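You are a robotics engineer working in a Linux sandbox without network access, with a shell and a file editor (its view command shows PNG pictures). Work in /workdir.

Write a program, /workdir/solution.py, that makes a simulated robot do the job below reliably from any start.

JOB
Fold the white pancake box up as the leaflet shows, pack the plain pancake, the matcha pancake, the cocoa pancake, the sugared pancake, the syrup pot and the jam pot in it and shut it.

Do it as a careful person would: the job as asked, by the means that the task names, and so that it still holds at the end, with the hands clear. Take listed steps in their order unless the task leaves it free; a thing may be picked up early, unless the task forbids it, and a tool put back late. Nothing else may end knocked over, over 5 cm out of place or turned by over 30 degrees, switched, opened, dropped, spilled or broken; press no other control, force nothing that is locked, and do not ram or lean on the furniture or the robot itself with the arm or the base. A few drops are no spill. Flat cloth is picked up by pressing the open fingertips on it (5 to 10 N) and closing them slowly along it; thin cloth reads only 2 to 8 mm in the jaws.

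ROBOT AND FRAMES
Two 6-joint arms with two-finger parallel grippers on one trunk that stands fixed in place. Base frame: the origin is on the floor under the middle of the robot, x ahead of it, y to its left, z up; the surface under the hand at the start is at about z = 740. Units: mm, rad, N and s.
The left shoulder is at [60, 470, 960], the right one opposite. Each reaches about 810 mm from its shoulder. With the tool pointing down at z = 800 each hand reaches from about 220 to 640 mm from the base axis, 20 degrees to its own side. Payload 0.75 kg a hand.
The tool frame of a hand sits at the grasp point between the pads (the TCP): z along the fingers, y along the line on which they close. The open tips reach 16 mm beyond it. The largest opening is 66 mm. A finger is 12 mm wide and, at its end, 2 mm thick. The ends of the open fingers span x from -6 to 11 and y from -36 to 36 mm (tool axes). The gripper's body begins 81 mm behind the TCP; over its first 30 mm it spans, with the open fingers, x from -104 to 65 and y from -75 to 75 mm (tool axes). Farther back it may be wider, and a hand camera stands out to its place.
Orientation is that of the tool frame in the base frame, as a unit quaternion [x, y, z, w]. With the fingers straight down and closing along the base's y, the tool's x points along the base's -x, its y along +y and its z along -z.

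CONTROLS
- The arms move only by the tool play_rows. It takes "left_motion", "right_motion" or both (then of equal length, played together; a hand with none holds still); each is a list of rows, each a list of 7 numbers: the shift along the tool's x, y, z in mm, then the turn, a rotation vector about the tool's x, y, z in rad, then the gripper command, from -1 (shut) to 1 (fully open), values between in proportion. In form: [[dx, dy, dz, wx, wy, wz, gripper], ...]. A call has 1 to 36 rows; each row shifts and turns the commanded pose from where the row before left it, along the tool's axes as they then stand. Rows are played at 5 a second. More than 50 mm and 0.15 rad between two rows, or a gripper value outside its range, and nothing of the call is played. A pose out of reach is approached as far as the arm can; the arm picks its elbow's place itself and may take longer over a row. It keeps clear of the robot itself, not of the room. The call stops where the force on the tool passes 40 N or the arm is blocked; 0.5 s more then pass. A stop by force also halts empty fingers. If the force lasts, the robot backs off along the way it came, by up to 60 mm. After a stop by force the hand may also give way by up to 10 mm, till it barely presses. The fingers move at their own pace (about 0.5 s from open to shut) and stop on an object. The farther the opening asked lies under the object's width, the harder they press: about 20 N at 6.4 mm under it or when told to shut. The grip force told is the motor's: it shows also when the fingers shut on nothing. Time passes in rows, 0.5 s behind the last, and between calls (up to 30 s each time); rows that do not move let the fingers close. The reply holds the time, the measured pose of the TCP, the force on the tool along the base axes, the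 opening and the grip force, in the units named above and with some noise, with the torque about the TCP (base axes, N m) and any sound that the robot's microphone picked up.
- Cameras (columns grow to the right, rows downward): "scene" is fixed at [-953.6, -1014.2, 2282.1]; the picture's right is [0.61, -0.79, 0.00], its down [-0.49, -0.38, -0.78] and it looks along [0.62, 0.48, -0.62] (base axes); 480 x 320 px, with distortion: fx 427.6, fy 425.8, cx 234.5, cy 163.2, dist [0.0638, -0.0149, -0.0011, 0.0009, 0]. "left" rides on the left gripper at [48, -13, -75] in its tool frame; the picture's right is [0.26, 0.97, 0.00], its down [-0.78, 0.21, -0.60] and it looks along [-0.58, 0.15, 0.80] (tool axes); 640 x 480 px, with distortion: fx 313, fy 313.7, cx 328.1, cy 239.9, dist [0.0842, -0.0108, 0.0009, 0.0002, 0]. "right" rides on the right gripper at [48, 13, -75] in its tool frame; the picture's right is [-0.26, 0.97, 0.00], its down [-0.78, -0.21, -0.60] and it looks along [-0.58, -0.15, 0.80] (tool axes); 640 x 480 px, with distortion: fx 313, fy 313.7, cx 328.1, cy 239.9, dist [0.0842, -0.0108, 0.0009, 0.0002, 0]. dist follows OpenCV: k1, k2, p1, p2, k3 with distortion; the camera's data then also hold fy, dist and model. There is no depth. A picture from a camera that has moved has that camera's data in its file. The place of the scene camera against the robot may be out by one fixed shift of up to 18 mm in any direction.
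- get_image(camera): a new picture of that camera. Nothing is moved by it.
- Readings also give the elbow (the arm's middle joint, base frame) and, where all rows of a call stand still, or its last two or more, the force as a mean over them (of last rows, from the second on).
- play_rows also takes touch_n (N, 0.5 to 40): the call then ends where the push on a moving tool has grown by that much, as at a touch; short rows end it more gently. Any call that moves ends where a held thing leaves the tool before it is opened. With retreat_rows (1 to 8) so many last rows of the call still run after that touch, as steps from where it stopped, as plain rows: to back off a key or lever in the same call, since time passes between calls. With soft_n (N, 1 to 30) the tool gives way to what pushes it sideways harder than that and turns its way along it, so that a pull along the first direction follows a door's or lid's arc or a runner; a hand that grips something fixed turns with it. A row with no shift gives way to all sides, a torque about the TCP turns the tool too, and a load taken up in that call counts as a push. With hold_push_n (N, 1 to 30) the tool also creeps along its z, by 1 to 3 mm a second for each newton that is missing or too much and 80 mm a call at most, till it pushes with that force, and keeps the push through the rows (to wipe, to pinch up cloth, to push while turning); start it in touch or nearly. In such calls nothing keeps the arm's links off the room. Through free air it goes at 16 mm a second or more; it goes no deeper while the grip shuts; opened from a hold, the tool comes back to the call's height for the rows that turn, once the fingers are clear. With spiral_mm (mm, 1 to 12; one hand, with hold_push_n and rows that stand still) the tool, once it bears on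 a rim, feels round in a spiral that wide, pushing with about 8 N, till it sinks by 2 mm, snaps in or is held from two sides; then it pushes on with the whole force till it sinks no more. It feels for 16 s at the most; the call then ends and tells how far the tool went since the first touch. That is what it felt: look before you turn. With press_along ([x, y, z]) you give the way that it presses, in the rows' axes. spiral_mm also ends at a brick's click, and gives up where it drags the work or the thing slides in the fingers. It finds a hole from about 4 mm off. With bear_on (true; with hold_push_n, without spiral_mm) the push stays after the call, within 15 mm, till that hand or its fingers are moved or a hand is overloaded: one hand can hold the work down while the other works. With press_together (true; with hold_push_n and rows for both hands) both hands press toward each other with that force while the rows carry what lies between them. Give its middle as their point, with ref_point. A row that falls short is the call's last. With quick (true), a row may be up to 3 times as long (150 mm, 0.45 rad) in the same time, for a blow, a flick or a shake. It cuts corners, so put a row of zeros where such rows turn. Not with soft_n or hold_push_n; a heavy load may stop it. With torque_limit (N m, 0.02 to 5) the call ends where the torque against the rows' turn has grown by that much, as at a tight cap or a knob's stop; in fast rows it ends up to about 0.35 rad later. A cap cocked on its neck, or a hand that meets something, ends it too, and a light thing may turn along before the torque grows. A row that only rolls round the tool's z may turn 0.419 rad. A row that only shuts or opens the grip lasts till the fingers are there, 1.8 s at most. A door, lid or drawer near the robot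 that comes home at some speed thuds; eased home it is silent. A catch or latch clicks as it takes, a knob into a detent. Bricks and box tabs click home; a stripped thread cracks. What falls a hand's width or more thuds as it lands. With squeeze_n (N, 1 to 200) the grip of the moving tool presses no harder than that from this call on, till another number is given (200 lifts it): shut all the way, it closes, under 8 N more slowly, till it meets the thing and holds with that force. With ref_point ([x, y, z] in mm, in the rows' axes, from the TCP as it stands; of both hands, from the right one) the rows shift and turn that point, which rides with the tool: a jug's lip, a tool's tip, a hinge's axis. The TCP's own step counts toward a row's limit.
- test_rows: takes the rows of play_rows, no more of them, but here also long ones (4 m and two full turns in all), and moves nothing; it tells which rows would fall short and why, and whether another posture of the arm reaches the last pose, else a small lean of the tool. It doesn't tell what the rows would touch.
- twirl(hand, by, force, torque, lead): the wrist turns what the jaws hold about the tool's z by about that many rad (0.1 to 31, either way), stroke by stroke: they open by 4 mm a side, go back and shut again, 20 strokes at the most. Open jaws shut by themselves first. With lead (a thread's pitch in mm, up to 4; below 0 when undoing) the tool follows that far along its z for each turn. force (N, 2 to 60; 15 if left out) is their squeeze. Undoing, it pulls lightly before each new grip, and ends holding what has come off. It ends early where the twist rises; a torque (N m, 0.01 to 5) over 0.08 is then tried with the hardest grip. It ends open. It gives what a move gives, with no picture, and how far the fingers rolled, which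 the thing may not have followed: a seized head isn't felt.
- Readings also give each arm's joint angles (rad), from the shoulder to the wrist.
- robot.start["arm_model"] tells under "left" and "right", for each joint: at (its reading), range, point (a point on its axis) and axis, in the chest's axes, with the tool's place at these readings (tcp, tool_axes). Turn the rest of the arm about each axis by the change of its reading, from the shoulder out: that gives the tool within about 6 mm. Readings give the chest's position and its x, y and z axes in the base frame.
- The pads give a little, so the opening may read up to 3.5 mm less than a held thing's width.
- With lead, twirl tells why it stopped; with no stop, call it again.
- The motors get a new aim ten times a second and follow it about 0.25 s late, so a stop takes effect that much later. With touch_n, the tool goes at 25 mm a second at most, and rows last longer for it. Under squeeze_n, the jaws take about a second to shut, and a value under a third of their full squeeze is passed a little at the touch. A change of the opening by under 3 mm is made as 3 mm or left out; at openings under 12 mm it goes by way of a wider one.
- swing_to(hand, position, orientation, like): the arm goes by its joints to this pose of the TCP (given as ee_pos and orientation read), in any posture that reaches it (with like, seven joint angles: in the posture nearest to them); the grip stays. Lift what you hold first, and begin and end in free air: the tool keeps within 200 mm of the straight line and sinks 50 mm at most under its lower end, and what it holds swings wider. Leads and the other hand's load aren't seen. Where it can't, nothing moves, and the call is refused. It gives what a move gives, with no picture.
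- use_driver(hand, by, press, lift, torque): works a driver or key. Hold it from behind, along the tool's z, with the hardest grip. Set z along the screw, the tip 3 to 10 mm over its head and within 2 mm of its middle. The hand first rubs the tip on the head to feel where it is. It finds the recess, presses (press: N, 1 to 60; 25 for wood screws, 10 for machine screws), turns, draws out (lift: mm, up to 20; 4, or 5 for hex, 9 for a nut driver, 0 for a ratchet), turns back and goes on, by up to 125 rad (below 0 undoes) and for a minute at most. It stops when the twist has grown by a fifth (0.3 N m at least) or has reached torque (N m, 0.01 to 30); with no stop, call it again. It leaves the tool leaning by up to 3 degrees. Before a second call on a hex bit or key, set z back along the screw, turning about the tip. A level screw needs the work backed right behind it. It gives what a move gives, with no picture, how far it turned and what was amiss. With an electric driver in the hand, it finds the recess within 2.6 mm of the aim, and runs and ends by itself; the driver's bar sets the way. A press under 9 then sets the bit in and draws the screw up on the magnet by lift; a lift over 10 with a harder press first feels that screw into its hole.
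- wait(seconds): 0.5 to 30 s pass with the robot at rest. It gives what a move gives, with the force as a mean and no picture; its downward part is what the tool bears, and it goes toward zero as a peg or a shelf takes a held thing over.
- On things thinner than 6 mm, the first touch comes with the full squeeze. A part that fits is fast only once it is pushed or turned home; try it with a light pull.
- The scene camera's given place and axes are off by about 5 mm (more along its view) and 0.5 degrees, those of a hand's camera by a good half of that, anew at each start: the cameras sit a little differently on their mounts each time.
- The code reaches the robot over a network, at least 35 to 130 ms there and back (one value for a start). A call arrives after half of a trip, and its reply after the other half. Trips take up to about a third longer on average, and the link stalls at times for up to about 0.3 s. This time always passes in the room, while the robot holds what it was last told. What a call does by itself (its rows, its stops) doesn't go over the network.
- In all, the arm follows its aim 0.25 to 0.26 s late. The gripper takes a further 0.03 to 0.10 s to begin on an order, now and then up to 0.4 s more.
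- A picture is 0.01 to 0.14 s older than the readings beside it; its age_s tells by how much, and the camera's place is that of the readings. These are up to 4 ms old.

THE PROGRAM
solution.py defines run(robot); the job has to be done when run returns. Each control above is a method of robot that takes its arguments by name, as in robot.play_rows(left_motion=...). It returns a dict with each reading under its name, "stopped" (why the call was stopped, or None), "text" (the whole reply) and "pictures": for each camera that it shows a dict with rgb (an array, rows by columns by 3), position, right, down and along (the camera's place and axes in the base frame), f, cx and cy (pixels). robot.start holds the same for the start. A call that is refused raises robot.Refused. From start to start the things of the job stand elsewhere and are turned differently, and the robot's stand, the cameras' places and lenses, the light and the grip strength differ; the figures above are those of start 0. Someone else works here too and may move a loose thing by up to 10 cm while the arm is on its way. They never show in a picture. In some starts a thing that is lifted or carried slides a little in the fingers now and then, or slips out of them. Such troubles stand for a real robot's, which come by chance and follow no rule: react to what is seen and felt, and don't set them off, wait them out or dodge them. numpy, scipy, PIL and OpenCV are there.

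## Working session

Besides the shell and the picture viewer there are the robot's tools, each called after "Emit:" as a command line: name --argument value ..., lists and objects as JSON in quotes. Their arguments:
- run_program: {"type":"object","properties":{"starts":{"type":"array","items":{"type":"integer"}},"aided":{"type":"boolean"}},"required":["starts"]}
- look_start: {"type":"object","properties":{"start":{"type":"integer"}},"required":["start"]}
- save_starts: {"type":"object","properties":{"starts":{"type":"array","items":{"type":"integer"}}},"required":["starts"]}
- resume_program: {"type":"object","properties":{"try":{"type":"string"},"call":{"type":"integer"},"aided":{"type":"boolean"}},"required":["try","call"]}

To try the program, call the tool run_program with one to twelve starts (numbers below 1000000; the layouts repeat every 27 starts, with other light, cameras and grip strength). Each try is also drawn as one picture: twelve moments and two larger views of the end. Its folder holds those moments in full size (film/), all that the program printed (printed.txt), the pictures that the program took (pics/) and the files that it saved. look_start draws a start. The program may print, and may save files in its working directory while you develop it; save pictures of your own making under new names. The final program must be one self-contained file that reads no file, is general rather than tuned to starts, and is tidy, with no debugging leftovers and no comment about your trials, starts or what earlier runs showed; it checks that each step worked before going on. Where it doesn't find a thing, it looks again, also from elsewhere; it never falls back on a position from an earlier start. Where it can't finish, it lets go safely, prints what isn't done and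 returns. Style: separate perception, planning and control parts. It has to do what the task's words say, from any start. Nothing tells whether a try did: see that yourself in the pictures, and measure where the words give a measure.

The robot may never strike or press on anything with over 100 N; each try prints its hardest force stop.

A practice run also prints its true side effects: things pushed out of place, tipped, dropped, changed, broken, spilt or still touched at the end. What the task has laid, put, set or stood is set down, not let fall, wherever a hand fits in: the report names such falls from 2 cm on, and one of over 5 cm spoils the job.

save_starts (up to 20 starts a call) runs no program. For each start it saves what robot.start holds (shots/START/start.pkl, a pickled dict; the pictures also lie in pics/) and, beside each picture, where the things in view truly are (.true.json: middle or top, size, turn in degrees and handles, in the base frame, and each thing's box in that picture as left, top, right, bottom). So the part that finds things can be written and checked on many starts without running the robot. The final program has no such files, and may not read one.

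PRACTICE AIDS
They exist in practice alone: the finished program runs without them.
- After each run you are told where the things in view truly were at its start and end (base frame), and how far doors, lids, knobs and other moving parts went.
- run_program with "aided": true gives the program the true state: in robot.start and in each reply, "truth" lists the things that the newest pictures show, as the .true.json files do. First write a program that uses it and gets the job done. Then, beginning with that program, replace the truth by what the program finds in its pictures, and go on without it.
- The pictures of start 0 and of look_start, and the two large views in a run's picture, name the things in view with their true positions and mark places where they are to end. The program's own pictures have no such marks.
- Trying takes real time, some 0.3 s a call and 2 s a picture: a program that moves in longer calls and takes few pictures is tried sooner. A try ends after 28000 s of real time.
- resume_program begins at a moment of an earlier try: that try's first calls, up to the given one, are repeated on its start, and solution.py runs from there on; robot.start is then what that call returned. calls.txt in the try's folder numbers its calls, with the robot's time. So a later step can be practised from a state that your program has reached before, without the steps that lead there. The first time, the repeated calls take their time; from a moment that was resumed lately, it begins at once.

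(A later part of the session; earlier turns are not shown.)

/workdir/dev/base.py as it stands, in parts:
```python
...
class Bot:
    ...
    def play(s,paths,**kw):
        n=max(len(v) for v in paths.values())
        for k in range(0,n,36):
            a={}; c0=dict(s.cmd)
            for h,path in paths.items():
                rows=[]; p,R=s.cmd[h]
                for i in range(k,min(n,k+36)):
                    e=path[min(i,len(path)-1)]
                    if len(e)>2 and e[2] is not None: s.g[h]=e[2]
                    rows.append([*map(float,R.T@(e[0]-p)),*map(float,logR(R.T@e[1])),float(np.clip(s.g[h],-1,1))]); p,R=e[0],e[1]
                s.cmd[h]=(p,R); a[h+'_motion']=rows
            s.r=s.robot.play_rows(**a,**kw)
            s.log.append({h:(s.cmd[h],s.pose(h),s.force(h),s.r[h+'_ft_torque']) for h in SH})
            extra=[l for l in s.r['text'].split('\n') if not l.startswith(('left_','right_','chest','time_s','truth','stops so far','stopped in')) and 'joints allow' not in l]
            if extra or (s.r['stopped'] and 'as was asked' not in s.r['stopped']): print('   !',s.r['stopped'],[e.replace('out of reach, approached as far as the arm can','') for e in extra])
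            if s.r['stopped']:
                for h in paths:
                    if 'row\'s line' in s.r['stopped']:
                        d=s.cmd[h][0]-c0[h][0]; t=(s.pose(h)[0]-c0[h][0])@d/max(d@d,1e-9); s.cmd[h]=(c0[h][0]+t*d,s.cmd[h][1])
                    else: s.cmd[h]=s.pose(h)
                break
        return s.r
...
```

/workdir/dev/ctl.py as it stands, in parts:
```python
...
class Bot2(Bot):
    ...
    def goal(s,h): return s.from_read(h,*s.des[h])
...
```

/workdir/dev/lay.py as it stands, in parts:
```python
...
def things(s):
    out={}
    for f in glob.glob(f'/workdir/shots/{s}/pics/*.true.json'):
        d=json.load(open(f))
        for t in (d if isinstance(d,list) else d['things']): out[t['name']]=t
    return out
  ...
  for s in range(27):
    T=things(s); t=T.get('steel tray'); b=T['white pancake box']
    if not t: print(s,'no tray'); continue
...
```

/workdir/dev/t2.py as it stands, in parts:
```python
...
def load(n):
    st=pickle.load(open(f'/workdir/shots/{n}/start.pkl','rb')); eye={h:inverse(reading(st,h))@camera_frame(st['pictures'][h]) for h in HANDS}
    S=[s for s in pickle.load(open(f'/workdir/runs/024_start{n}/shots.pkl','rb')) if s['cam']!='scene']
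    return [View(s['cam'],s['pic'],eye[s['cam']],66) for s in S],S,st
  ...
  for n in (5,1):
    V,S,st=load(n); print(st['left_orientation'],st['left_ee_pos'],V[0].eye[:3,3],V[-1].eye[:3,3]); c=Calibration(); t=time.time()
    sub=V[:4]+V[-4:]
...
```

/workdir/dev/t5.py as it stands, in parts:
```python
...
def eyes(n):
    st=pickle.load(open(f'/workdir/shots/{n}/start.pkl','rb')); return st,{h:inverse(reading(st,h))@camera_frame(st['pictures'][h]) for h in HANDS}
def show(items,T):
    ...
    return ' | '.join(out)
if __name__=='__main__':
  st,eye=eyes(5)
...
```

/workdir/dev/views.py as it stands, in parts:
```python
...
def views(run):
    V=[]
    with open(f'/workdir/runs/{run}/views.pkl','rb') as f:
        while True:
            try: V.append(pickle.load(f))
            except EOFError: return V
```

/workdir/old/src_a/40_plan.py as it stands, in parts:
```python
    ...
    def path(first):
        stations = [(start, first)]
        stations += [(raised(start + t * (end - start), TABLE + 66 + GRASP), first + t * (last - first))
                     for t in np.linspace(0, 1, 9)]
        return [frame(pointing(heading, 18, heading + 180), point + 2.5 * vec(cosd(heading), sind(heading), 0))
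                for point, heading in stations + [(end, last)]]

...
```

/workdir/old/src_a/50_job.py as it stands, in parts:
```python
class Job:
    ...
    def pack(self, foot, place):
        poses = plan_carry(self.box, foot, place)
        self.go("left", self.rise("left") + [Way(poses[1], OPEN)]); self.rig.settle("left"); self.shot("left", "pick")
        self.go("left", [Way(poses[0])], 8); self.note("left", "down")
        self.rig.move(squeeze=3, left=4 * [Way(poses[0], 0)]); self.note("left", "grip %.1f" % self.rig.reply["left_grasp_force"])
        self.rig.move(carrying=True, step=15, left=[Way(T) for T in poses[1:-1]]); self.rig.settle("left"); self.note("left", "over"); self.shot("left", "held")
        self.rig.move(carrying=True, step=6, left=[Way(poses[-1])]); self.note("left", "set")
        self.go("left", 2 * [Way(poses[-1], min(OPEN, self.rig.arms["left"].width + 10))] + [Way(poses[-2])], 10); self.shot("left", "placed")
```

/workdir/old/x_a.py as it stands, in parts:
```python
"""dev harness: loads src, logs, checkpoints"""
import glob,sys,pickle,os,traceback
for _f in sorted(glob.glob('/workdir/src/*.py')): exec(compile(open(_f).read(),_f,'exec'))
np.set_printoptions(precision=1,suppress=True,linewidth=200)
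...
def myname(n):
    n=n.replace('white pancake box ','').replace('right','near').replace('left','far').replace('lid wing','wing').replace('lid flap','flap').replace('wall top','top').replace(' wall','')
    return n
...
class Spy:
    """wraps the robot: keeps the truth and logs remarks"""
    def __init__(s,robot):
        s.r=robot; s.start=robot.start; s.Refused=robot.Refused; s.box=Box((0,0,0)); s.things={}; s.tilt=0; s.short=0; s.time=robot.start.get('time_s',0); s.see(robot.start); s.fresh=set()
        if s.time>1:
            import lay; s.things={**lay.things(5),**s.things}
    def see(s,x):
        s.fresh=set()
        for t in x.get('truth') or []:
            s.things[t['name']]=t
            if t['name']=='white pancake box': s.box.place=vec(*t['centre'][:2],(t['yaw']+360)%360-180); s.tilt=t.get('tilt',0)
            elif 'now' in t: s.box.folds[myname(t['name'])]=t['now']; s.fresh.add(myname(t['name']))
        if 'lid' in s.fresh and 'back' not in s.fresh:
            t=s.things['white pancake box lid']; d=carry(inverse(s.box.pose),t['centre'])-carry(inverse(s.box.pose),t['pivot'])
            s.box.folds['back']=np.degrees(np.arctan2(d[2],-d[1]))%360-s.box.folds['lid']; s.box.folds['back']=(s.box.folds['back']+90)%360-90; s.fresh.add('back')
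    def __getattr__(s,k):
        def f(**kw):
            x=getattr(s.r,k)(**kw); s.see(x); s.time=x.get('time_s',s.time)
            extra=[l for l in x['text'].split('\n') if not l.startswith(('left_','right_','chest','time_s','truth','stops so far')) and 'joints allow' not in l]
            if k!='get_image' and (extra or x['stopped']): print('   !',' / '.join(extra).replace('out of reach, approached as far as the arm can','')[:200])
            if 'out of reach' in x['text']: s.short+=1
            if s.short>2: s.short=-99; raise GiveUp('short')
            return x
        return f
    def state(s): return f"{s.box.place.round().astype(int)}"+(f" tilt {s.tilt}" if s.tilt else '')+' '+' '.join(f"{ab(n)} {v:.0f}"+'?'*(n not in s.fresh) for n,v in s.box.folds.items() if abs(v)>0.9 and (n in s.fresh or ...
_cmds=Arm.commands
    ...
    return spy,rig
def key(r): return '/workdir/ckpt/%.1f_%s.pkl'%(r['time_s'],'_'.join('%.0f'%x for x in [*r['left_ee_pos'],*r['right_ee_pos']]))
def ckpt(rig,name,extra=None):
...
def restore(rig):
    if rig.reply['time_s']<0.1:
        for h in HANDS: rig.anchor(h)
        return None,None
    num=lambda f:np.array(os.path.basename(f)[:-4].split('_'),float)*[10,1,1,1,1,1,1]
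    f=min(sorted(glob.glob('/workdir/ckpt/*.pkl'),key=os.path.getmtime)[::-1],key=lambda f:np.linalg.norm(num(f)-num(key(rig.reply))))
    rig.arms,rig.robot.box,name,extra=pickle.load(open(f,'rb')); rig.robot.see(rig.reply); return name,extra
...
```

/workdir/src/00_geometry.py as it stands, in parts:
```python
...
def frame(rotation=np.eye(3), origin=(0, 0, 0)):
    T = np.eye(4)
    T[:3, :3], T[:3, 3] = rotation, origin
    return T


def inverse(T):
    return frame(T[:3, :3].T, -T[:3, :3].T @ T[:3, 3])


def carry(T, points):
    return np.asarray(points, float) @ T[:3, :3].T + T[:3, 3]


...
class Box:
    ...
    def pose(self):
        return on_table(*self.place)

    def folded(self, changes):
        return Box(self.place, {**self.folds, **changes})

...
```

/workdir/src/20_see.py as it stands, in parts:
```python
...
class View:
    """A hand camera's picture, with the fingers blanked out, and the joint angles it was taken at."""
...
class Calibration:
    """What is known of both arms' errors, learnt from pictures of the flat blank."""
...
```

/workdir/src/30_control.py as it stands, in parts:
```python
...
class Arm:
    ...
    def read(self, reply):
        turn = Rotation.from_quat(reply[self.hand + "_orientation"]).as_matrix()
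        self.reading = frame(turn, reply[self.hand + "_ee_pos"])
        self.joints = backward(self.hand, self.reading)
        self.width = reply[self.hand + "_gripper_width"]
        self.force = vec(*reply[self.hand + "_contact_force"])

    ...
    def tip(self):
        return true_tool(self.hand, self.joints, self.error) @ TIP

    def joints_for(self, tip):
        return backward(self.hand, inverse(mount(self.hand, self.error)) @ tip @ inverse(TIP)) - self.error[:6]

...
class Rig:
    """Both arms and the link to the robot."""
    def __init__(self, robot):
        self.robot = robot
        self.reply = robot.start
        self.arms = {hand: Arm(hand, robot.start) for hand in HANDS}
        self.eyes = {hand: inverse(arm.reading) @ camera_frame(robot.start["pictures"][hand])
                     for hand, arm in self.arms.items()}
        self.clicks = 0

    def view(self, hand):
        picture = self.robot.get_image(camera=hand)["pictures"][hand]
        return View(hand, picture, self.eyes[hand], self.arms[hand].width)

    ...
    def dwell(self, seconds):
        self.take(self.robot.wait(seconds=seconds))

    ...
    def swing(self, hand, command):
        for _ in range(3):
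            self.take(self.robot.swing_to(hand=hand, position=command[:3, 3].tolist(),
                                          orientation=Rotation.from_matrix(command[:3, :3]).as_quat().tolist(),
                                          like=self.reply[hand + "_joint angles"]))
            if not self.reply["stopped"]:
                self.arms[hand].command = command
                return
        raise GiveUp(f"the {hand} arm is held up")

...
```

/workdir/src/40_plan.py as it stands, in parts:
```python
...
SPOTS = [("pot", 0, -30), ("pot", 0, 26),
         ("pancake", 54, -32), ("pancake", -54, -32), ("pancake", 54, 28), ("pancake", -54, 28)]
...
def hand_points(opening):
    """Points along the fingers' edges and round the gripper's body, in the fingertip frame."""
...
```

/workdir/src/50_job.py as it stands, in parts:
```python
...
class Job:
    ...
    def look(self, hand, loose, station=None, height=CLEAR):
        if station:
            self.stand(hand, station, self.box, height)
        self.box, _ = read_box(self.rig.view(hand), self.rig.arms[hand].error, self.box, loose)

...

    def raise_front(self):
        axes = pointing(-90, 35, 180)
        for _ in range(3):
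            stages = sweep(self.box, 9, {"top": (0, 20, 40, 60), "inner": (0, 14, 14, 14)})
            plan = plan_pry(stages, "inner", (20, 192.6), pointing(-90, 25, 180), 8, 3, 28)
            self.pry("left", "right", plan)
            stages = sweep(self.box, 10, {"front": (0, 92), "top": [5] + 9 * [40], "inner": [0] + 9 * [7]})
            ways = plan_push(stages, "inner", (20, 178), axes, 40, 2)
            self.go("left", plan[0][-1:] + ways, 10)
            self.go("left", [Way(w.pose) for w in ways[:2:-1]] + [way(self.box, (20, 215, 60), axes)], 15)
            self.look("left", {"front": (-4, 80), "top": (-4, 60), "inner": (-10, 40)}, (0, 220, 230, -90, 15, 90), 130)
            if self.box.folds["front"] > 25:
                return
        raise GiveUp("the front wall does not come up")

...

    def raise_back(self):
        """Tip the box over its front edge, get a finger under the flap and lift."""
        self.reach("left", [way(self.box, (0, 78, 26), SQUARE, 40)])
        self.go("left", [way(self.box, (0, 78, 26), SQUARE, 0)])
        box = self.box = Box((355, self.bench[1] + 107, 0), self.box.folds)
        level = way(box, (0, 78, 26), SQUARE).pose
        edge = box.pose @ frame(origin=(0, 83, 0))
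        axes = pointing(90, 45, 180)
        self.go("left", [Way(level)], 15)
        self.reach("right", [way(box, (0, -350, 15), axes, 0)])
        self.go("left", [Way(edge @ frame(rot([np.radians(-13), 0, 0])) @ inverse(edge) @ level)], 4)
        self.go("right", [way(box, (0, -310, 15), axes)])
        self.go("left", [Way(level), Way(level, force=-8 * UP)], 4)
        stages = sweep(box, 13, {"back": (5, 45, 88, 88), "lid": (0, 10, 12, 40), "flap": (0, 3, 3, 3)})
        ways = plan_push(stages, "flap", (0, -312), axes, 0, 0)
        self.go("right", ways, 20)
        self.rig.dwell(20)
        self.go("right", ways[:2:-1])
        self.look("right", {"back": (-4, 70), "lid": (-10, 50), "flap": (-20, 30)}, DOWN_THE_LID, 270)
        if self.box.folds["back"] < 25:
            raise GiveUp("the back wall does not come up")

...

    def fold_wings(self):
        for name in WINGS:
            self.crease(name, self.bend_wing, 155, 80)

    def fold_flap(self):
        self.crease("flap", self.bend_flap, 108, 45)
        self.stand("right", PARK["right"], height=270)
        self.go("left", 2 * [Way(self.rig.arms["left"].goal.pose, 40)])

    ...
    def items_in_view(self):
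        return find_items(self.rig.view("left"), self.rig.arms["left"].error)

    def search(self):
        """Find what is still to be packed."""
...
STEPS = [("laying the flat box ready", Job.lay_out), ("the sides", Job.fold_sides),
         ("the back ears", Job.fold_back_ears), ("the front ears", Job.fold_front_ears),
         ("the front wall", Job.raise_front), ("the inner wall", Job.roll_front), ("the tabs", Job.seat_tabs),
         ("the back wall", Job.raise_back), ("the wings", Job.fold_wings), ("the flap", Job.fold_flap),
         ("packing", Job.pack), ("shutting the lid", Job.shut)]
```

```bash
cd /workdir; wc -l src/*.py; tail -5 src/50_job.py; grep -c "def choose_grasp\|def plan_drag" src/40_plan.py; grep -c "def read_box" src/20_see.py; grep -c "raise Stopped" src/30_control.py
cat > dev/x.py <<'E'
"""dev harness: loads src, logs, checkpoints"""
import glob,sys,pickle,os,traceback,time
for _f in sorted(glob.glob('/workdir/src/*.py')): exec(compile(open(_f).read(),_f,'exec'))
np.set_printoptions(precision=1,suppress=True,linewidth=200)
CHEAT=[False]; VERB=[open(os.devnull,'w')]
def I(a): return '('+' '.join('%.0f'%(round(x)+0) for x in a)+')'
def myname(n):
    return n.replace('white pancake box ','').replace('right','near').replace('left','far').replace('lid wing','wing').replace('lid flap','flap').replace('wall top','top').replace(' wall','')
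def ab(n): return ''.join(w[0] for w in n.split()) if ' ' in n else n
def say(*a): print(*a); print(*a,file=VERB[0])
class Spy:
    """wraps the robot: keeps the truth and logs remarks"""
    def __init__(s,robot):
        s.r=robot; s.start=robot.start; s.Refused=robot.Refused; s.box=Box((0,0,0)); s.things={}; s.tilt=0; s.time=robot.start.get('time_s',0); s.see(robot.start); s.fresh=set()
    def see(s,x):
        s.fresh=set()
        for t in x.get('truth') or []:
            old=s.things.get(t['name'])
            if old and 'now' not in t and 'inside' not in t['name'] and np.linalg.norm(vec(*t['centre'][:2])-old['centre'][:2])>15: print('   jump',t['name'],I(old['centre']),I(t['centre']),t.get('tilt'),file=VERB[0])
            s.things[t['name']]=t
            if t['name']=='white pancake box': s.box.place=vec(*t['centre'][:2],(t['yaw']+360)%360-180); s.tilt=t.get('tilt',0)
            elif 'now' in t: s.box.folds[myname(t['name'])]=t['now']; s.fresh.add(myname(t['name']))
        if 'lid' in s.fresh and 'back' not in s.fresh:
            t=s.things['white pancake box lid']; d=carry(inverse(s.box.pose),t['centre'])-carry(inverse(s.box.pose),t['pivot'])
            s.box.folds['back']=np.degrees(np.arctan2(d[2],-d[1]))%360-s.box.folds['lid']; s.box.folds['back']=(s.box.folds['back']+90)%360-90; s.fresh.add('back')
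    def __getattr__(s,k):
        def f(**kw):
            x=getattr(s.r,k)(**kw); s.see(x); s.time=x.get('time_s',s.time)
            extra=[l for l in x['text'].split('\n') if not l.startswith(('left_','right_','chest','time_s','truth','stops so far')) and 'joints allow' not in l]
            if k!='get_image' and (extra or x['stopped']): say('   ! %.0f'%s.time,' / '.join(extra).replace(', approached as far as the arm can','')[:150])
            return x
        return f
    def state(s): return I(s.box.place)+(f" tilt {s.tilt}" if s.tilt else '')+' '+' '.join(f"{ab(n)} {v:.0f}" for n,v in s.box.folds.items() if abs(v)>0.9 and n in s.fresh)
def caller():
    return '<'.join(f'{f.name}:{f.lineno}' if i==0 else f.name for i,f in enumerate([f for f in traceback.extract_stack()[::-1] if '50_job' in f.filename and f.name not in('go','reach')][:1]))
def wrap(cls):
    def deco(new):
        old=getattr(cls,new.__name__); setattr(cls,new.__name__,lambda self,*a,**k:new(old,self,*a,**k))
    return deco
@wrap(Arm)
def commands(old,self,path):
    q=np.degrees([self.joints_for(w.pose) for w in path])
    if q[:,4].min()<9 or abs(q[:,3]).max()>150 or q[:,1].max()>80 or abs(q[:,5]).max()>168 or q[:,4].max()>123 or q[:,2].min()<12: say('   ~',caller(),self.hand,'j2 %.0f j3 %.0f j4 %.0f j5 %.0f..%.0f j6 %.0f'%(q[:,1].max(),q[:,2].min(),abs(q[:,3]).max(),q[:,4].min(),q[:,4].max(),abs(q[:,5]).max()))
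    return old(self,path)
@wrap(Rig)
def move(old,rig,**k):
    try: return old(rig,**k)
    finally:
        for h in HANDS:
            if h in k:
                a=rig.arms[h]; B=inverse(rig.robot.box.pose); g=carry(B,a.goal.pose[:3,3])
                print('%.0f'%rig.robot.time,caller(),h[0],I(g),'e'+I(carry(B,a.tip[:3,3])-g),'F'+I(B[:3,:3]@a.force),'w%.0f'%a.width,rig.robot.state(),file=VERB[0])
LAST={}
@wrap(View)
def __init__(old,self,hand,pic,eye,opening): old(self,hand,pic,eye,opening); self.raw=(hand,dict(pic),eye,opening)
def keep(spy,tag,view,**k):
    hand,pic,eye,opening=view.raw; pic={**pic,'rgb':cv2.imencode('.png',pic['rgb'])[1]}
    with open('views.pkl','ab') as f: pickle.dump(dict(tag=tag,raw=(hand,pic,eye,opening),time=spy.time,place=spy.box.place,folds=dict(spy.box.folds),fresh=set(spy.fresh),things=dict(spy.things),**k),f)
def watch(spy):
    G=globals(); rb,fi=read_box,find_items
    def read_box_(view,error,box,loose,*a):
        got,share=rb(view,error,box,loose,*a); keep(spy,'box '+caller(),view,error=error,prior=(box.place,box.folds),loose=loose); T=spy.box
        say(' look %.0f'%spy.time,view.hand[0],I(got.place),'d'+I(got.place-T.place) if spy.things else '','s%.1f'%share,' '.join(f"{ab(n)} {got.folds[n]:.0f}"+(f"/{T.folds[n]:.0f}"+'?'*(n not in spy.fresh))*bool(spy.things) for n in loose))
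        if CHEAT[0]:
            got=got.folded({n:T.folds[n] for n in loose if n in spy.fresh and abs(T.folds[n]-got.folds[n])>4}); share=1
            if (abs(got.place-T.place-LAST['gauge'])>(4,4,2)).any(): got.place=T.place+LAST['gauge']
        return got,share
    def find_items_(view,error,*a):
        items=fi(view,error,*a); keep(spy,'items',view,error=error); T={k:vec(*v['centre'][:2]) for k,v in spy.things.items() if k.endswith(('pancake','pot'))}
        def name(it):
            if not T: return it.kind[:3]+I(it.place)
            k=min(T,key=lambda k:np.linalg.norm(T[k]-it.place)); return k[:3]+'!!'*(not k.endswith(it.kind))+I(it.place-T[k])
        print(' items %.0f'%spy.time,*map(name,items),file=VERB[0]); return items
    G['read_box'],G['find_items']=read_box_,find_items_
    @wrap(Calibration)
    def learn(old,self,views,box,reaches):
        for v in views: keep(spy,'calib',v)
        b=old(self,views,box,reaches); say(' calib',I(box.place),b and I(b.place),'true',I(spy.box.place),'shares',I(10*self.shares))
        if b: LAST['gauge']=b.place-spy.box.place
        return b
def key(r): return '/workdir/ckpt/%.1f_%s.pkl'%(r['time_s'],'_'.join('%.0f'%x for x in [*r['left_ee_pos'],*r['right_ee_pos']]))
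def ckpt(job,spy,name):
    rig=job.rig; rig.dwell(0.5)
    pickle.dump(({k:v for k,v in vars(job).items() if k!='rig'},{k:v for k,v in vars(rig).items() if k not in('robot','reply')},spy.box,spy.things,dict(LAST),name),open(key(rig.reply),'wb')); say('CKPT',name,'%.1f'%rig.reply['time_s'])
def restore(spy):
    if spy.time<0.1: return Job(spy),None
    num=lambda f:np.array(os.path.basename(f)[:-4].split('_'),float)*[10,1,1,1,1,1,1]
    f=min(sorted(glob.glob('/workdir/ckpt/*.pkl'),key=os.path.getmtime)[::-1],key=lambda f:np.linalg.norm(num(f)-num(key(spy.start))))
    j,r,spy.box,spy.things,last,name=pickle.load(open(f,'rb')); LAST.update(last)
    job=Job.__new__(Job); job.rig=Rig.__new__(Rig); vars(job).update(j); vars(job.rig).update(r,robot=spy,reply=spy.start); return job,name
def stages(robot,until=None,cheat=False):
    sys.stdout=open('log.txt','w',buffering=1); VERB[0]=open('verb.txt','w',buffering=1); spy=Spy(robot); watch(spy); job,at=restore(spy); CHEAT[0]=cheat
    body=[s for _,s in STEPS]; names=[f.__name__ for f in body]
    try:
        for f in body[names.index(at)+1 if at else 0:]:
            f(job)
            if f.__name__=='pack' and spy.things: say(' packed',*[k[:3]+I(carry(inverse(spy.box.pose),t['centre']))+f" tilt {t['tilt']}"*bool(t['tilt']) for k,t in spy.things.items() if k.endswith(('pancake','pot'))])
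            ckpt(job,spy,f.__name__)
            if f.__name__==until: break
        else: say('ALL DONE')
    except GiveUp as e: say('GIVEUP',e)
    except Exception: say(traceback.format_exc()[-900:])
    for c in ('left','right','scene'): spy.get_image(camera=c)
def load_views(run):
    V=[]
    with open(glob.glob(f'/workdir/runs/{run}*/views.pkl')[0],'rb') as f:
        while True:
            try: d=pickle.load(f)
            except EOFError: return V
            V.append(d)
def view_of(d):
    hand,pic,eye,opening=d['raw']; return View(hand,{**pic,'rgb':cv2.imdecode(pic['rgb'],1)},eye,opening)
E
cat > dev/dry.py <<'E'
"""kinematic dry run with perfect perception"""
import x as X, lay
from x import *
class Fake:
    class Refused(Exception): pass
    def __init__(s,n):
        s.start=pickle.load(open(f'/workdir/shots/{n}/start.pkl','rb')); s.start.pop('truth',None); s.t=0; s.w=dict.fromkeys(HANDS,66.); s.calls=0
        s.T={h:frame(Rotation.from_quat(s.start[h+'_orientation']).as_matrix(),s.start[h+'_ee_pos']) for h in HANDS}; s.seen=set()
    def reply(s):
        s.calls+=1; r=dict(text='time_s',stopped=None,time_s=s.t,pictures=s.start['pictures'])
        for h,T in s.T.items(): r.update({h+'_orientation':Rotation.from_matrix(T[:3,:3]).as_quat(),h+'_ee_pos':T[:3,3],h+'_gripper_width':max(s.w[h],HELD[0]),h+'_contact_force':[0,0,0],h+'_joint angles':[0]*7,h+'_grasp_force':3})
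        return r
    def play_rows(s,**k):
        for i in range(len(k.get('left_motion') or k['right_motion'])):
            s.t+=.2
            for h in HANDS:
                if h+'_motion' in k:
                    r=vec(*k[h+'_motion'][i]); assert np.linalg.norm(r[:3])<=50 and np.linalg.norm(r[3:6])<=.15; s.T[h]=s.T[h]@frame(rot(r[3:6]),r[:3]); s.w[h]=33*(r[6]+1)
            P={h:carry(s.T[h]@TIP,np.vstack([hand_points(s.w[h])[::3],hand_points(0)[-200::5]-(0,0,60)])) for h in HANDS}
            d=np.linalg.norm(P['left'][:,None]-P['right'],axis=-1).min()
            if d<30 and caller() not in s.seen: s.seen.add(caller()); print('   hands %.0f apart'%d,caller())
        s.t+=.6; return s.reply()
    def swing_to(s,hand,position,orientation,like): s.T[hand]=frame(Rotation.from_quat(orientation).as_matrix(),position); return s.reply()
    def wait(s,seconds): s.t+=seconds; return s.reply()
    def get_image(s,camera): return s.reply()
HELD=[0]
def dry(n,bench=None,only=None):
    T=lay.things(n); b=T['white pancake box']; fake=Fake(n); job=Job(Spy(fake)); job.rig.clicks=2
    Calibration.learn=lambda *a:Box(job.bench if job.bench is not None else (*b['centre'][:2],(b['yaw']+360)%360-180))
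    X.find_blank=X.map_table=X.find_obstacles=lambda *a:None; X.choose_bench=lambda o:vec(*(bench or (390,-130,0)))
    def rb(view,error,box,loose,*a):
        rest={'front':45,'top':24,'inner':0,'back':40,'lid':18,'flap':58 if at[0]=='fold_flap' else 0} if at[0] in('raise_front','raise_back','fold_wings','fold_flap') else {'back':40,'lid':18,'flap':58} if box.folds['lid']<80 else {}
        return box.folded({k:rest.get(k,88) for k in loose}),1
    def fi(*a):
        its=[Item(k.split()[-1],vec(*t['centre'][:2]),1) for k,t in T.items() if k.endswith(('pancake','pot'))]
        return its+[Item(k,carry(job.box.pose,(u,v,0))[:2],1) for k,u,v in SPOTS[:len(job.packed)+1] if job.rig.arms['left'].tip[1,3]<60]
    X.read_box,X.find_items=rb,fi; at=[0]; times=[]
    for _,f in STEPS:
        at[0]=f.__name__
        if only and at[0] not in only:
            if at[0]=='fold_flap': job.box=Box((355,job.bench[1]+107,0),{**dict.fromkeys(PANELS,90),'back':40,'lid':18,'flap':58})
            continue
        t=fake.t; f(job); times.append('%.0f'%(fake.t-t))
    print(n,bench,'times',*times,'total %.0f'%fake.t,'calls',fake.calls)
if __name__=='__main__':
    dry(5); dry(14,(365,-150,0)); dry(3,(390,-150,0))
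E
cat > dev/lg <<'E'
#!/usr/bin/env python3
import sys,glob,re
n=int(sys.argv[1]) if len(sys.argv)>1 else 1; skip=sys.argv[2] if len(sys.argv)>2 else None
for d in sorted(glob.glob('/workdir/runs/*'))[-n:]:
    print('==',d.split('/')[-1]); c={l.split()[1]:l.split()[0] for l in open(d+'/calls.txt') if 'wait' in l}; ck=[]
    for l in open(d+'/log.txt'):
        l=l.rstrip()
        if l.startswith('CKPT'): ck.append(l.split()[1].replace('fold_','')+'/'+c.get(l.split()[-1],'?')); continue
        if not(skip and re.search(skip,l)): print(l.replace(' look','')[:220])
    print(*ck)
E
chmod +x dev/lg; rm -f ckpt/*; cd dev; time python3 dry.py
```

```text
  194 src/00_geometry.py
  307 src/20_see.py
   62 src/25_items.py
  180 src/30_control.py
  256 src/40_plan.py
  370 src/50_job.py
 1369 total
STEPS = [("laying the flat box ready", Job.lay_out), ("the sides", Job.fold_sides),
         ("the back ears", Job.fold_back_ears), ("the front ears", Job.fold_front_ears),
         ("the front wall", Job.raise_front), ("the inner wall", Job.roll_front), ("the tabs", Job.seat_tabs),
         ("the back wall", Job.raise_back), ("the wings", Job.fold_wings), ("the flap", Job.fold_flap),
         ("packing", Job.pack), ("shutting the lid", Job.shut)]
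2
1
1
   hands 26 apart pry:65
   hands 9 apart pry:66
   hands 9 apart pry:69
   hands 6 apart pry:70
   hands 6 apart pry:72
   hands 7 apart bend_side:140
   hands 11 apart bend_side:142
   hands 7 apart stand:36
   hands 29 apart bend_side:137
   hands 29 apart raise_front:189
   hands 29 apart raise_front:190
   hands 28 apart roll_front:203
   hands 12 apart roll_front:204
   hands 15 apart roll_front:206
   hands 16 apart roll_front:207
   hands 24 apart roll_front:212
   hands 8 apart seat_tabs:216
   hands 25 apart seat_tabs:217
   hands 29 apart raise_back:243
   hands 15 apart raise_back:245
   hands 18 apart turn:254
   hands 17 apart turn:256
   hands 29 apart shut:352
   hands 21 apart shut:354
   hands 27 apart shut:355
   hands 19 apart shut:357
5 None times 152 101 58 74 30 27 17 56 74 27 191 71 total 880 calls 277
   hands 26 apart pry:65
   hands 8 apart pry:66
   hands 10 apart pry:69
   hands 4 apart pry:70
   hands 5 apart pry:72
   hands 7 apart bend_side:140
   hands 11 apart bend_side:142
   hands 7 apart stand:36
   hands 29 apart bend_side:137
   hands 29 apart raise_front:189
   hands 29 apart raise_front:190
   hands 28 apart roll_front:203
   hands 12 apart roll_front:204
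   hands 15 apart roll_front:206
   hands 15 apart roll_front:207
   hands 24 apart roll_front:212
   hands 7 apart seat_tabs:216
   hands 24 apart seat_tabs:217
   hands 29 apart raise_back:243
   hands 15 apart raise_back:245
   ~ turn:252 right j2 1 j3 87 j4 88 j5 8..85 j6 102
   ~ turn:253 right j2 -5 j3 145 j4 88 j5 8..8 j6 27
   ~ turn:254 right j2 23 j3 104 j4 88 j5 8..66 j6 57
   hands 18 apart turn:254
   hands 17 apart turn:256
   hands 29 apart shut:352
   hands 22 apart shut:354
   hands 27 apart shut:355
   hands 19 apart shut:357
14 (365, -150, 0) times 155 101 58 74 30 27 17 56 74 27 186 71 total 877 calls 276
   hands 27 apart pry:65
   hands 7 apart pry:66
   hands 11 apart pry:69
   hands 4 apart pry:70
   hands 6 apart pry:72
   hands 7 apart bend_side:140
   hands 11 apart bend_side:142
   hands 7 apart stand:36
   hands 29 apart bend_side:137
   hands 28 apart raise_front:189
   hands 29 apart raise_front:190
   ~ roll_front:203 left j2 81 j3 20 j4 21 j5 47..72 j6 74
   hands 28 apart roll_front:203
   hands 12 apart roll_front:204
   hands 15 apart roll_front:206
   hands 15 apart roll_front:207
   ~ roll_front:212 left j2 81 j3 20 j4 22 j5 67..72 j6 75
   hands 23 apart roll_front:212
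   ~ seat_tabs:216 left j2 81 j3 13 j4 21 j5 72..83 j6 74
   hands 7 apart seat_tabs:216
   hands 25 apart seat_tabs:217
   ~ raise_back:230 left j2 80 j3 12 j4 21 j5 73..82 j6 70
   ~ raise_back:231 left j2 80 j3 19 j4 21 j5 73..73 j6 70
   hands 28 apart raise_back:243
   hands 14 apart raise_back:245
   ~ turn:252 right j2 1 j3 87 j4 88 j5 8..85 j6 102
   ~ turn:253 right j2 -5 j3 145 j4 88 j5 8..8 j6 27
   ~ turn:254 right j2 23 j3 104 j4 88 j5 8..66 j6 57
   hands 18 apart turn:254
   hands 17 apart turn:256
   hands 29 apart shut:352
   hands 22 apart shut:354
   hands 27 apart shut:355
   hands 19 apart shut:357
3 (390, -150, 0) times 153 101 58 74 31 27 17 56 74 27 185 71 total 875 calls 276
real	0m32.473s
user	0m32.090s
sys	0m0.519s
```

```bash
cd /workdir; cat > solution.py <<'E'
import sys; sys.path.insert(0,'/workdir/dev')
import x
def run(robot): x.stages(robot,cheat=True)
E
```

```text
(no output)
```

Emit:
run_program --starts '[0,14,26,8]' --aided true

```text
start 0: the program ran to its end; ended at 280 s after 99 calls; force stops 0; side effects: pancake box is still touched; picture: runs/052_start0/film.png
truly, at the start (base frame, mm): white pancake box middle [356.0, -38.0, 741.0], turned -163.0 degrees; plain pancake middle [477.0, 241.0, 756.0], turned -104.0 degrees; white pancake box inside top [356.0, -40.0, 743.0], turned -163.0 degrees; matcha pancake middle [498.0, 325.0, 756.0], turned -24.0 degrees; cocoa pancake middle [390.0, 262.0, 756.0], turned 56.0 degrees; sugared pancake middle [410.0, 346.0, 756.0], turned 136.0 degrees; syrup pot middle [302.0, 284.0, 756.0], turned 76.0 degrees; jam pot middle [323.0, 367.0, 756.0], turned 76.0 degrees; steel tray middle [398.0, 305.0, 746.0], turned 76.0 degrees; white pancake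 box front wall middle [324.0, 66.0, 741.0], turned to -0.0 degrees (shut 90.0, open 0.0); white pancake box right side middle [233.0, -76.0, 741.0], turned to 0.0 degrees (shut 90.0, open 0.0); white pancake box wall top middle [315.0, 94.0, 741.0], turned to -0.0 degrees (shut 90.0, open 0.0); white pancake box inner wall middle [306.0, 122.0, 741.0], turned to -0.0 degrees (shut 90.0, open 0.0); white pancake box back wall middle [388.0, -141.0, 741.0], turned to -0.0 degrees (shut 90.0, open 0.0); white pancake box right back ear middle [265.0, -178.0, 741.0], turned to 0.0 degrees (shut 90.0, open 0.0); white pancake box left front ear middle [447.0, 103.0, 741.0], turned to -0.0 degrees (shut 90.0, open 0.0)
truly, at the end (base frame, mm): white pancake box middle [390.0, -136.0, 741.0], turned -178.0 degrees; plain pancake middle [477.0, 241.0, 756.0], turned -104.0 degrees; matcha pancake middle [498.0, 325.0, 756.0], turned -24.0 degrees; cocoa pancake middle [390.0, 262.0, 756.0], turned 56.0 degrees; sugared pancake middle [410.0, 346.0, 756.0], turned 136.0 degrees; syrup pot middle [302.0, 284.0, 756.0], turned 76.0 degrees; jam pot middle [323.0, 367.0, 756.0], turned 76.0 degrees; white pancake box right side middle [262.0, -140.0, 742.0], turned to 0.0 degrees (shut 90.0, open 0.0); white pancake box front wall middle [386.0, -28.0, 742.0], turned to 0.0 degrees (shut 90.0, open 0.0); white pancake box right back ear middle [266.0, -248.0, 742.0], turned to 0.0 degrees (shut 90.0, open 0.0); white pancake box inner wall middle [384.0, 32.0, 742.0], turned to -0.0 degrees (shut 90.0, open 0.0); white pancake box right front ear middle [258.0, -33.0, 742.0], turned to 0.0 degrees (shut 90.0, open 0.0); white pancake box left side middle [518.0, -131.0,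 742.0], turned to 0.0 degrees (shut 90.0, open 0.0); white pancake box back wall middle [394.0, -244.0, 741.0], turned to 0.0 degrees (shut 90.0, open 0.0); white pancake box right lid wing middle [280.0, -354.0, 742.0], turned to 0.1 degrees (shut 90.0, open 0.0); white pancake box left back ear middle [521.0, -239.0, 742.0], turned to 0.0 degrees (shut 90.0, open 0.0)
truly, parts that move: white pancake box front wall turns from 90 (shut) to 0 (open) degrees: -0 at the start, -0 to -0 on the way, 0 at the end; white pancake box right side turns from 90 (shut) to 0 (open) degrees: 0 at the start, 0 to 0 on the way, 0 at the end; white pancake box wall top turns from 90 (shut) to 0 (open) degrees: -0 at the start, -0 to -0 on the way, -0 at the end; white pancake box inner wall turns from 90 (shut) to 0 (open) degrees: -0 at the start, -0 to -0 on the way, -0 at the end; white pancake box back wall turns from 90 (shut) to 0 (open) degrees: -0 at the start, -0 to -0 on the way, 0 at the end; white pancake box right back ear turns from 90 (shut) to 0 (open) degrees: 0 at the start, 0 to 0 on the way, 0 at the end; white pancake box left front ear turns from 90 (shut) to 0 (open) degrees: -0 at the start, -0 to -0 on the way, 0 at the end; white pancake box left side turns from 90 (shut) to 0 (open) degrees: 0 at the start, 0 to 0 on the way, 0 at the end

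start 14: the program ran to its end; ended at 482 s after 165 calls; force stops 0; side effects: pancake box is still touched; picture: runs/052_start14/film.png
truly, at the start (base frame, mm): white pancake box middle [434.0, -145.0, 741.0], turned -147.0 degrees; plain pancake middle [494.0, 310.0, 756.0], turned -21.0 degrees; white pancake box inside top [435.0, -146.0, 743.0], turned -147.0 degrees; matcha pancake middle [414.0, 341.0, 756.0], turned 58.0 degrees; cocoa pancake middle [461.0, 226.0, 756.0], turned 139.0 degrees; sugared pancake middle [381.0, 258.0, 756.0], turned -141.0 degrees; syrup pot middle [428.0, 142.0, 756.0], turned 159.0 degrees; jam pot middle [348.0, 174.0, 756.0], turned 159.0 degrees; white pancake box inner wall middle [342.0, -5.0, 741.0], turned to -0.0 degrees (shut 90.0, open 0.0); white pancake box wall top middle [358.0, -29.0, 741.0], turned to -0.0 degrees (shut 90.0, open 0.0); white pancake box front wall middle [375.0, -54.0, 741.0], turned to -0.0 degrees (shut 90.0, open 0.0); steel tray middle [420.0, 240.0, 746.0], turned 159.0 degrees; white pancake box left front ear middle [482.0, 16.0, 741.0], turned to -0.0 degrees (shut 90.0, open 0.0); white pancake box right front ear middle [268.0, -126.0, 741.0], turned to -0.0 degrees (shut 90.0, open 0.0); white pancake box left side middle [541.0, -74.0, 741.0], turned to 0.0 degrees (shut 90.0, open 0.0); white pancake box right side middle [327.0, -215.0, 741.0], turned to 0.0 degrees (shut 90.0, open 0.0)
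truly, at the end (base frame, mm): white pancake box middle [382.0, -148.0, 741.0], turned -177.0 degrees; plain pancake middle [494.0, 310.0, 756.0], turned -21.0 degrees; white pancake box inside top [383.0, -149.0, 743.0], turned -177.0 degrees; matcha pancake middle [414.0, 341.0, 756.0], turned 58.0 degrees; cocoa pancake middle [461.0, 226.0, 756.0], turned 139.0 degrees; sugared pancake middle [381.0, 258.0, 756.0], turned -141.0 degrees; syrup pot middle [428.0, 142.0, 756.0], turned 159.0 degrees; jam pot middle [348.0, 174.0, 756.0], turned 159.0 degrees; white pancake box right side middle [254.0, -154.0, 742.0], turned to 0.0 degrees (shut 90.0, open 0.0); white pancake box front wall middle [377.0, -39.0, 742.0], turned to 0.0 degrees (shut 90.0, open 0.0); white pancake box right back ear middle [260.0, -261.0, 742.0], turned to 0.0 degrees (shut 90.0, open 0.0); white pancake box wall top middle [376.0, -10.0, 742.0], turned to 0.0 degrees (shut 90.0, open 0.0); white pancake box inner wall middle [374.0, 20.0, 742.0], turned to -0.0 degrees (shut 90.0, open 0.0); white pancake box right front ear middle [249.0, -46.0, 742.0], turned to 0.0 degrees (shut 90.0, open 0.0); white pancake box left side middle [510.0, -141.0, 742.0], turned to 0.0 degrees (shut 90.0, open 0.0); white pancake box left front ear middle [505.0, -34.0, 742.0], turned to 0.0 degrees (shut 90.0, open 0.0)
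truly, parts that move: white pancake box inner wall turns from 90 (shut) to 0 (open) degrees: -0 at the start, -0 to -0 on the way, -0 at the end; white pancake box wall top turns from 90 (shut) to 0 (open) degrees: -0 at the start, -0 to -0 on the way, 0 at the end; white pancake box front wall turns from 90 (shut) to 0 (open) degrees: -0 at the start, -0 to -0 on the way, 0 at the end; white pancake box left front ear turns from 90 (shut) to 0 (open) degrees: -0 at the start, -0 to -0 on the way, 0 at the end; white pancake box right front ear turns from 90 (shut) to 0 (open) degrees: -0 at the start, -0 to -0 on the way, 0 at the end; white pancake box left side turns from 90 (shut) to 0 (open) degrees: 0 at the start, 0 to 0 on the way, 0 at the end; white pancake box right side turns from 90 (shut) to 0 (open) degrees: 0 at the start, 0 to 0 on the way, 0 at the end; white pancake box right back ear turns from 90 (shut) to 0 (open) degrees: 0 at the start, 0 to 0 on the way, 0 at the end

start 26: the program ran to its end; ended at 474 s after 160 calls; force stops 0; side effects: none; picture: runs/052_start26/film.png
truly, at the start (base frame, mm): white pancake box middle [421.0, -189.0, 741.0], turned 142.0 degrees; plain pancake middle [335.0, 313.0, 756.0], turned 77.0 degrees; white pancake box inside top [420.0, -190.0, 743.0], turned 142.0 degrees; matcha pancake middle [315.0, 229.0, 756.0], turned 157.0 degrees; cocoa pancake middle [422.0, 293.0, 756.0], turned -123.0 degrees; sugared pancake middle [403.0, 209.0, 756.0], turned -43.0 degrees; syrup pot middle [510.0, 273.0, 756.0], turned -103.0 degrees; jam pot middle [491.0, 189.0, 756.0], turned -103.0 degrees; steel tray middle [415.0, 250.0, 746.0], turned -103.0 degrees; white pancake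 box right side middle [319.0, -111.0, 741.0], turned to 0.0 degrees (shut 90.0, open 0.0); white pancake box right front ear middle [385.0, -26.0, 741.0], turned to -0.0 degrees (shut 90.0, open 0.0); white pancake box right back ear middle [254.0, -196.0, 741.0], turned to 0.0 degrees (shut 90.0, open 0.0); white pancake box front wall middle [487.0, -103.0, 741.0], turned to -0.0 degrees (shut 90.0, open 0.0); white pancake box wall top middle [505.0, -80.0, 741.0], turned to -0.0 degrees (shut 90.0, open 0.0); white pancake box inner wall middle [523.0, -56.0, 741.0], turned to -0.0 degrees (shut 90.0, open 0.0); white pancake box back wall middle [355.0, -275.0, 741.0], turned to -0.0 degrees (shut 90.0, open 0.0)
truly, at the end (base frame, mm): white pancake box middle [396.0, -131.0, 742.0], turned 177.0 degrees; plain pancake middle [335.0, 313.0, 756.0], turned 77.0 degrees; white pancake box inside top [396.0, -133.0, 743.0], turned 177.0 degrees; matcha pancake middle [315.0, 229.0, 756.0], turned 157.0 degrees; cocoa pancake middle [422.0, 293.0, 756.0], turned -123.0 degrees; sugared pancake middle [403.0, 209.0, 756.0], turned -43.0 degrees; syrup pot middle [510.0, 273.0, 756.0], turned -103.0 degrees; jam pot middle [491.0, 189.0, 756.0], turned -103.0 degrees; white pancake box lid flap middle [377.0, -441.0, 742.0], turned to 0.0 degrees (shut 90.0, open 0.0); white pancake box lid middle [383.0, -342.0, 741.0], turned to 0.0 degrees (shut 90.0, open 0.0); white pancake box right lid wing middle [266.0, -338.0, 742.0], turned to 0.1 degrees (shut 90.0, open 0.0); steel tray middle [415.0, 250.0, 746.0], turned -103.0 degrees; white pancake box back wall middle [389.0, -239.0, 742.0], turned to -0.0 degrees (shut 90.0, open 0.0); white pancake box right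 back ear middle [262.0, -231.0, 742.0], turned to 0.0 degrees (shut 90.0, open 0.0); white pancake box left lid wing middle [500.0, -353.0, 742.0], turned to 0.1 degrees (shut 90.0, open 0.0); white pancake box left back ear middle [517.0, -246.0, 742.0], turned to 0.0 degrees (shut 90.0, open 0.0)
truly, parts that move: white pancake box right side turns from 90 (shut) to 0 (open) degrees: 0 at the start, 0 to 0 on the way, 0 at the end; white pancake box right front ear turns from 90 (shut) to 0 (open) degrees: -0 at the start, -0 to -0 on the way, 0 at the end; white pancake box right back ear turns from 90 (shut) to 0 (open) degrees: 0 at the start, 0 to 0 on the way, 0 at the end; white pancake box front wall turns from 90 (shut) to 0 (open) degrees: -0 at the start, -0 to -0 on the way, 0 at the end; white pancake box wall top turns from 90 (shut) to 0 (open) degrees: -0 at the start, -0 to 0.1 on the way, 0.1 at the end; white pancake box inner wall turns from 90 (shut) to 0 (open) degrees: -0 at the start, -0 to -0 on the way, -0 at the end; white pancake box back wall turns from 90 (shut) to 0 (open) degrees: -0 at the start, -0 to -0 on the way, -0 at the end; white pancake box left lid wing turns from 90 (shut) to 0 (open) degrees: 0 at the start, 0 to 0.1 on the way, 0.1 at the end

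start 8: the program ran to its end; ended at 392 s after 145 calls; force stops 0; side effects: none; picture: runs/052_start8/film.png
truly, at the start (base frame, mm): white pancake box middle [459.0, -165.0, 741.0], turned -170.0 degrees; plain pancake middle [581.0, 218.0, 756.0], turned -111.0 degrees; white pancake box inside top [460.0, -167.0, 743.0], turned -170.0 degrees; matcha pancake middle [612.0, 298.0, 756.0], turned -31.0 degrees; cocoa pancake middle [497.0, 251.0, 756.0], turned 49.0 degrees; sugared pancake middle [528.0, 331.0, 756.0], turned 129.0 degrees; syrup pot middle [413.0, 283.0, 756.0], turned 69.0 degrees; jam pot middle [444.0, 364.0, 756.0], turned 69.0 degrees; steel tray middle [511.0, 292.0, 746.0], turned 69.0 degrees; white pancake box right front ear middle [315.0, -81.0, 741.0], turned to -0.0 degrees (shut 90.0, open 0.0); white pancake box right side middle [333.0, -187.0, 741.0], turned to 0.0 degrees (shut 90.0, open 0.0); white pancake box wall top middle [436.0, -29.0, 741.0], turned to -0.0 degrees (shut 90.0, open 0.0); white pancake box inner wall middle [431.0, 0.0, 741.0], turned to -0.0 degrees (shut 90.0, open 0.0); white pancake box front wall middle [441.0, -59.0, 741.0], turned to -0.0 degrees (shut 90.0, open 0.0); white pancake box right back ear middle [352.0, -293.0, 741.0], turned to 0.0 degrees (shut 90.0, open 0.0); white pancake box left front ear middle [567.0, -37.0, 741.0], turned to -0.0 degrees (shut 90.0, open 0.0)
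truly, at the end (base frame, mm): white pancake box middle [394.0, -154.0, 742.0], turned -177.0 degrees; plain pancake middle [581.0, 218.0, 756.0], turned -111.0 degrees; white pancake box inside top [394.0, -156.0, 743.0], turned -177.0 degrees; matcha pancake middle [612.0, 298.0, 756.0], turned -31.0 degrees; cocoa pancake middle [497.0, 251.0, 756.0], turned 49.0 degrees; sugared pancake middle [528.0, 331.0, 756.0], turned 129.0 degrees; syrup pot middle [413.0, 283.0, 756.0], turned 69.0 degrees; jam pot middle [444.0, 364.0, 756.0], turned 69.0 degrees; white pancake box right lid wing middle [288.0, -375.0, 742.0], turned to 0.0 degrees (shut 90.0, open 0.0); white pancake box lid middle [405.0, -365.0, 741.0], turned to 0.0 degrees (shut 90.0, open 0.0); white pancake box lid flap middle [410.0, -463.0, 742.0], turned to 0.0 degrees (shut 90.0, open 0.0); white pancake box right back ear middle [272.0, -268.0, 742.0], turned to 0.0 degrees (shut 90.0, open 0.0); white pancake box back wall middle [400.0, -262.0, 742.0], turned to -0.0 degrees (shut 90.0, open 0.0); steel tray middle [511.0, 292.0, 746.0], turned 69.0 degrees; white pancake box left lid wing middle [523.0, -362.0, 742.0], turned to 0.0 degrees (shut 90.0, open 0.0); white pancake box right side middle [266.0, -161.0, 742.0], turned to 0.0 degrees (shut 90.0, open 0.0)
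truly, parts that move: white pancake box right front ear turns from 90 (shut) to 0 (open) degrees: -0 at the start, -0 to -0 on the way, 0 at the end; white pancake box right side turns from 90 (shut) to 0 (open) degrees: 0 at the start, 0 to 0 on the way, 0 at the end; white pancake box wall top turns from 90 (shut) to 0 (open) degrees: -0 at the start, -0 to -0 on the way, 0 at the end; white pancake box inner wall turns from 90 (shut) to 0 (open) degrees: -0 at the start, -0 to -0 on the way, -0 at the end; white pancake box front wall turns from 90 (shut) to 0 (open) degrees: -0 at the start, -0 to -0 on the way, -0 at the end; white pancake box right back ear turns from 90 (shut) to 0 (open) degrees: 0 at the start, 0 to 0 on the way, 0 at the end; white pancake box left front ear turns from 90 (shut) to 0 (open) degrees: -0 at the start, -0 to -0 on the way, 0 at the end; white pancake box back wall turns from 90 (shut) to 0 (open) degrees: -0 at the start, -0 to -0 on the way, -0 at the end
```

```bash
cd /workdir; dev/lg 4
```

```text
== 052_start0
 calib (360 -55 15) (356 -33 18) true (356 -38 17) shares (8 7 7 9 8 7 10 9)
 calib (390 -120 6) (390 -122 6) true (389 -127 5) shares (6 7 8 7 10 8 9 7 8 9 10 9)
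 calib (390 -130 3) (391 -130 3) true (390 -135 2) shares (7 7 8 7 10 9 10 7 8 9 10 9)
   ! 279 right hand out of reach: row 29 (row 29: the arm would meet the robot's body; short by 4.0 mm and 0.0 rad)
GIVEUP a pose is out of reach
lay_out/92
== 052_start14
 calib (425 -160 36) (441 -138 34) true (434 -145 33) shares (9 9 10 10 8 8 8 8)
 calib (420 -135 18) (420 -134 18) true (413 -141 17) shares (9 8 9 9 10 9 9 9 8 9 10 9)
 calib (380 -140 9) (379 -141 9) true (372 -147 8) shares (9 9 10 9 10 9 9 8 8 9 10 9)
 calib (385 -140 6) (385 -138 5) true (379 -145 5) shares (9 9 10 8 10 9 9 8 8 9 10 9)
 calib (390 -140 3) (389 -141 4) true (382 -147 3) shares (9 9 10 8 10 9 9 8 8 9 10 9)
   ! 481 right hand out of reach: row 29 (row 29: the arm would meet the robot's body; short by 8.0 mm and 0.0 rad)
GIVEUP a pose is out of reach
lay_out/158
== 052_start26
 calib (410 -180 -36) (427 -191 -38) true (421 -189 -38) shares (8 7 8 6 8 10 7 10)
 calib (415 -130 -12) (413 -130 -11) true (407 -128 -11) shares (8 8 9 9 9 8 9 10 9 9 10 9)
 calib (410 -130 -6) (411 -133 -8) true (405 -131 -8) shares (8 7 9 8 9 8 9 8 9 9 10 9)
 calib (410 -130 -6) (408 -130 -6) true (401 -129 -6) shares (8 8 8 8 9 8 10 8 9 9 10 9)
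 calib (405 -135 -3) (402 -133 -4) true (396 -131 -3) shares (8 8 9 7 9 8 10 9 9 9 10 9)
GIVEUP the flat box does not come within reach

== 052_start8
 calib (465 -175 9) (462 -160 11) true (459 -165 10) shares (9 7 8 10 7 10 7 8)
 calib (400 -150 3) None true (394 -154 3) shares (5 5 8 2 7 7 4 3 6 9 8 4)
 calib (400 -150 3) None true (394 -154 3) shares (9 3 5 5 4 5 8 2 7 8 5 6 4 4 4 3 6 9 8 4)
 calib (400 -150 3) None true (394 -154 3) shares (9 3 5 5 5 5 9 2 7 7 5 6 4 4 4 3 6 9 8 4)
GIVEUP the flat box is not to be found
```

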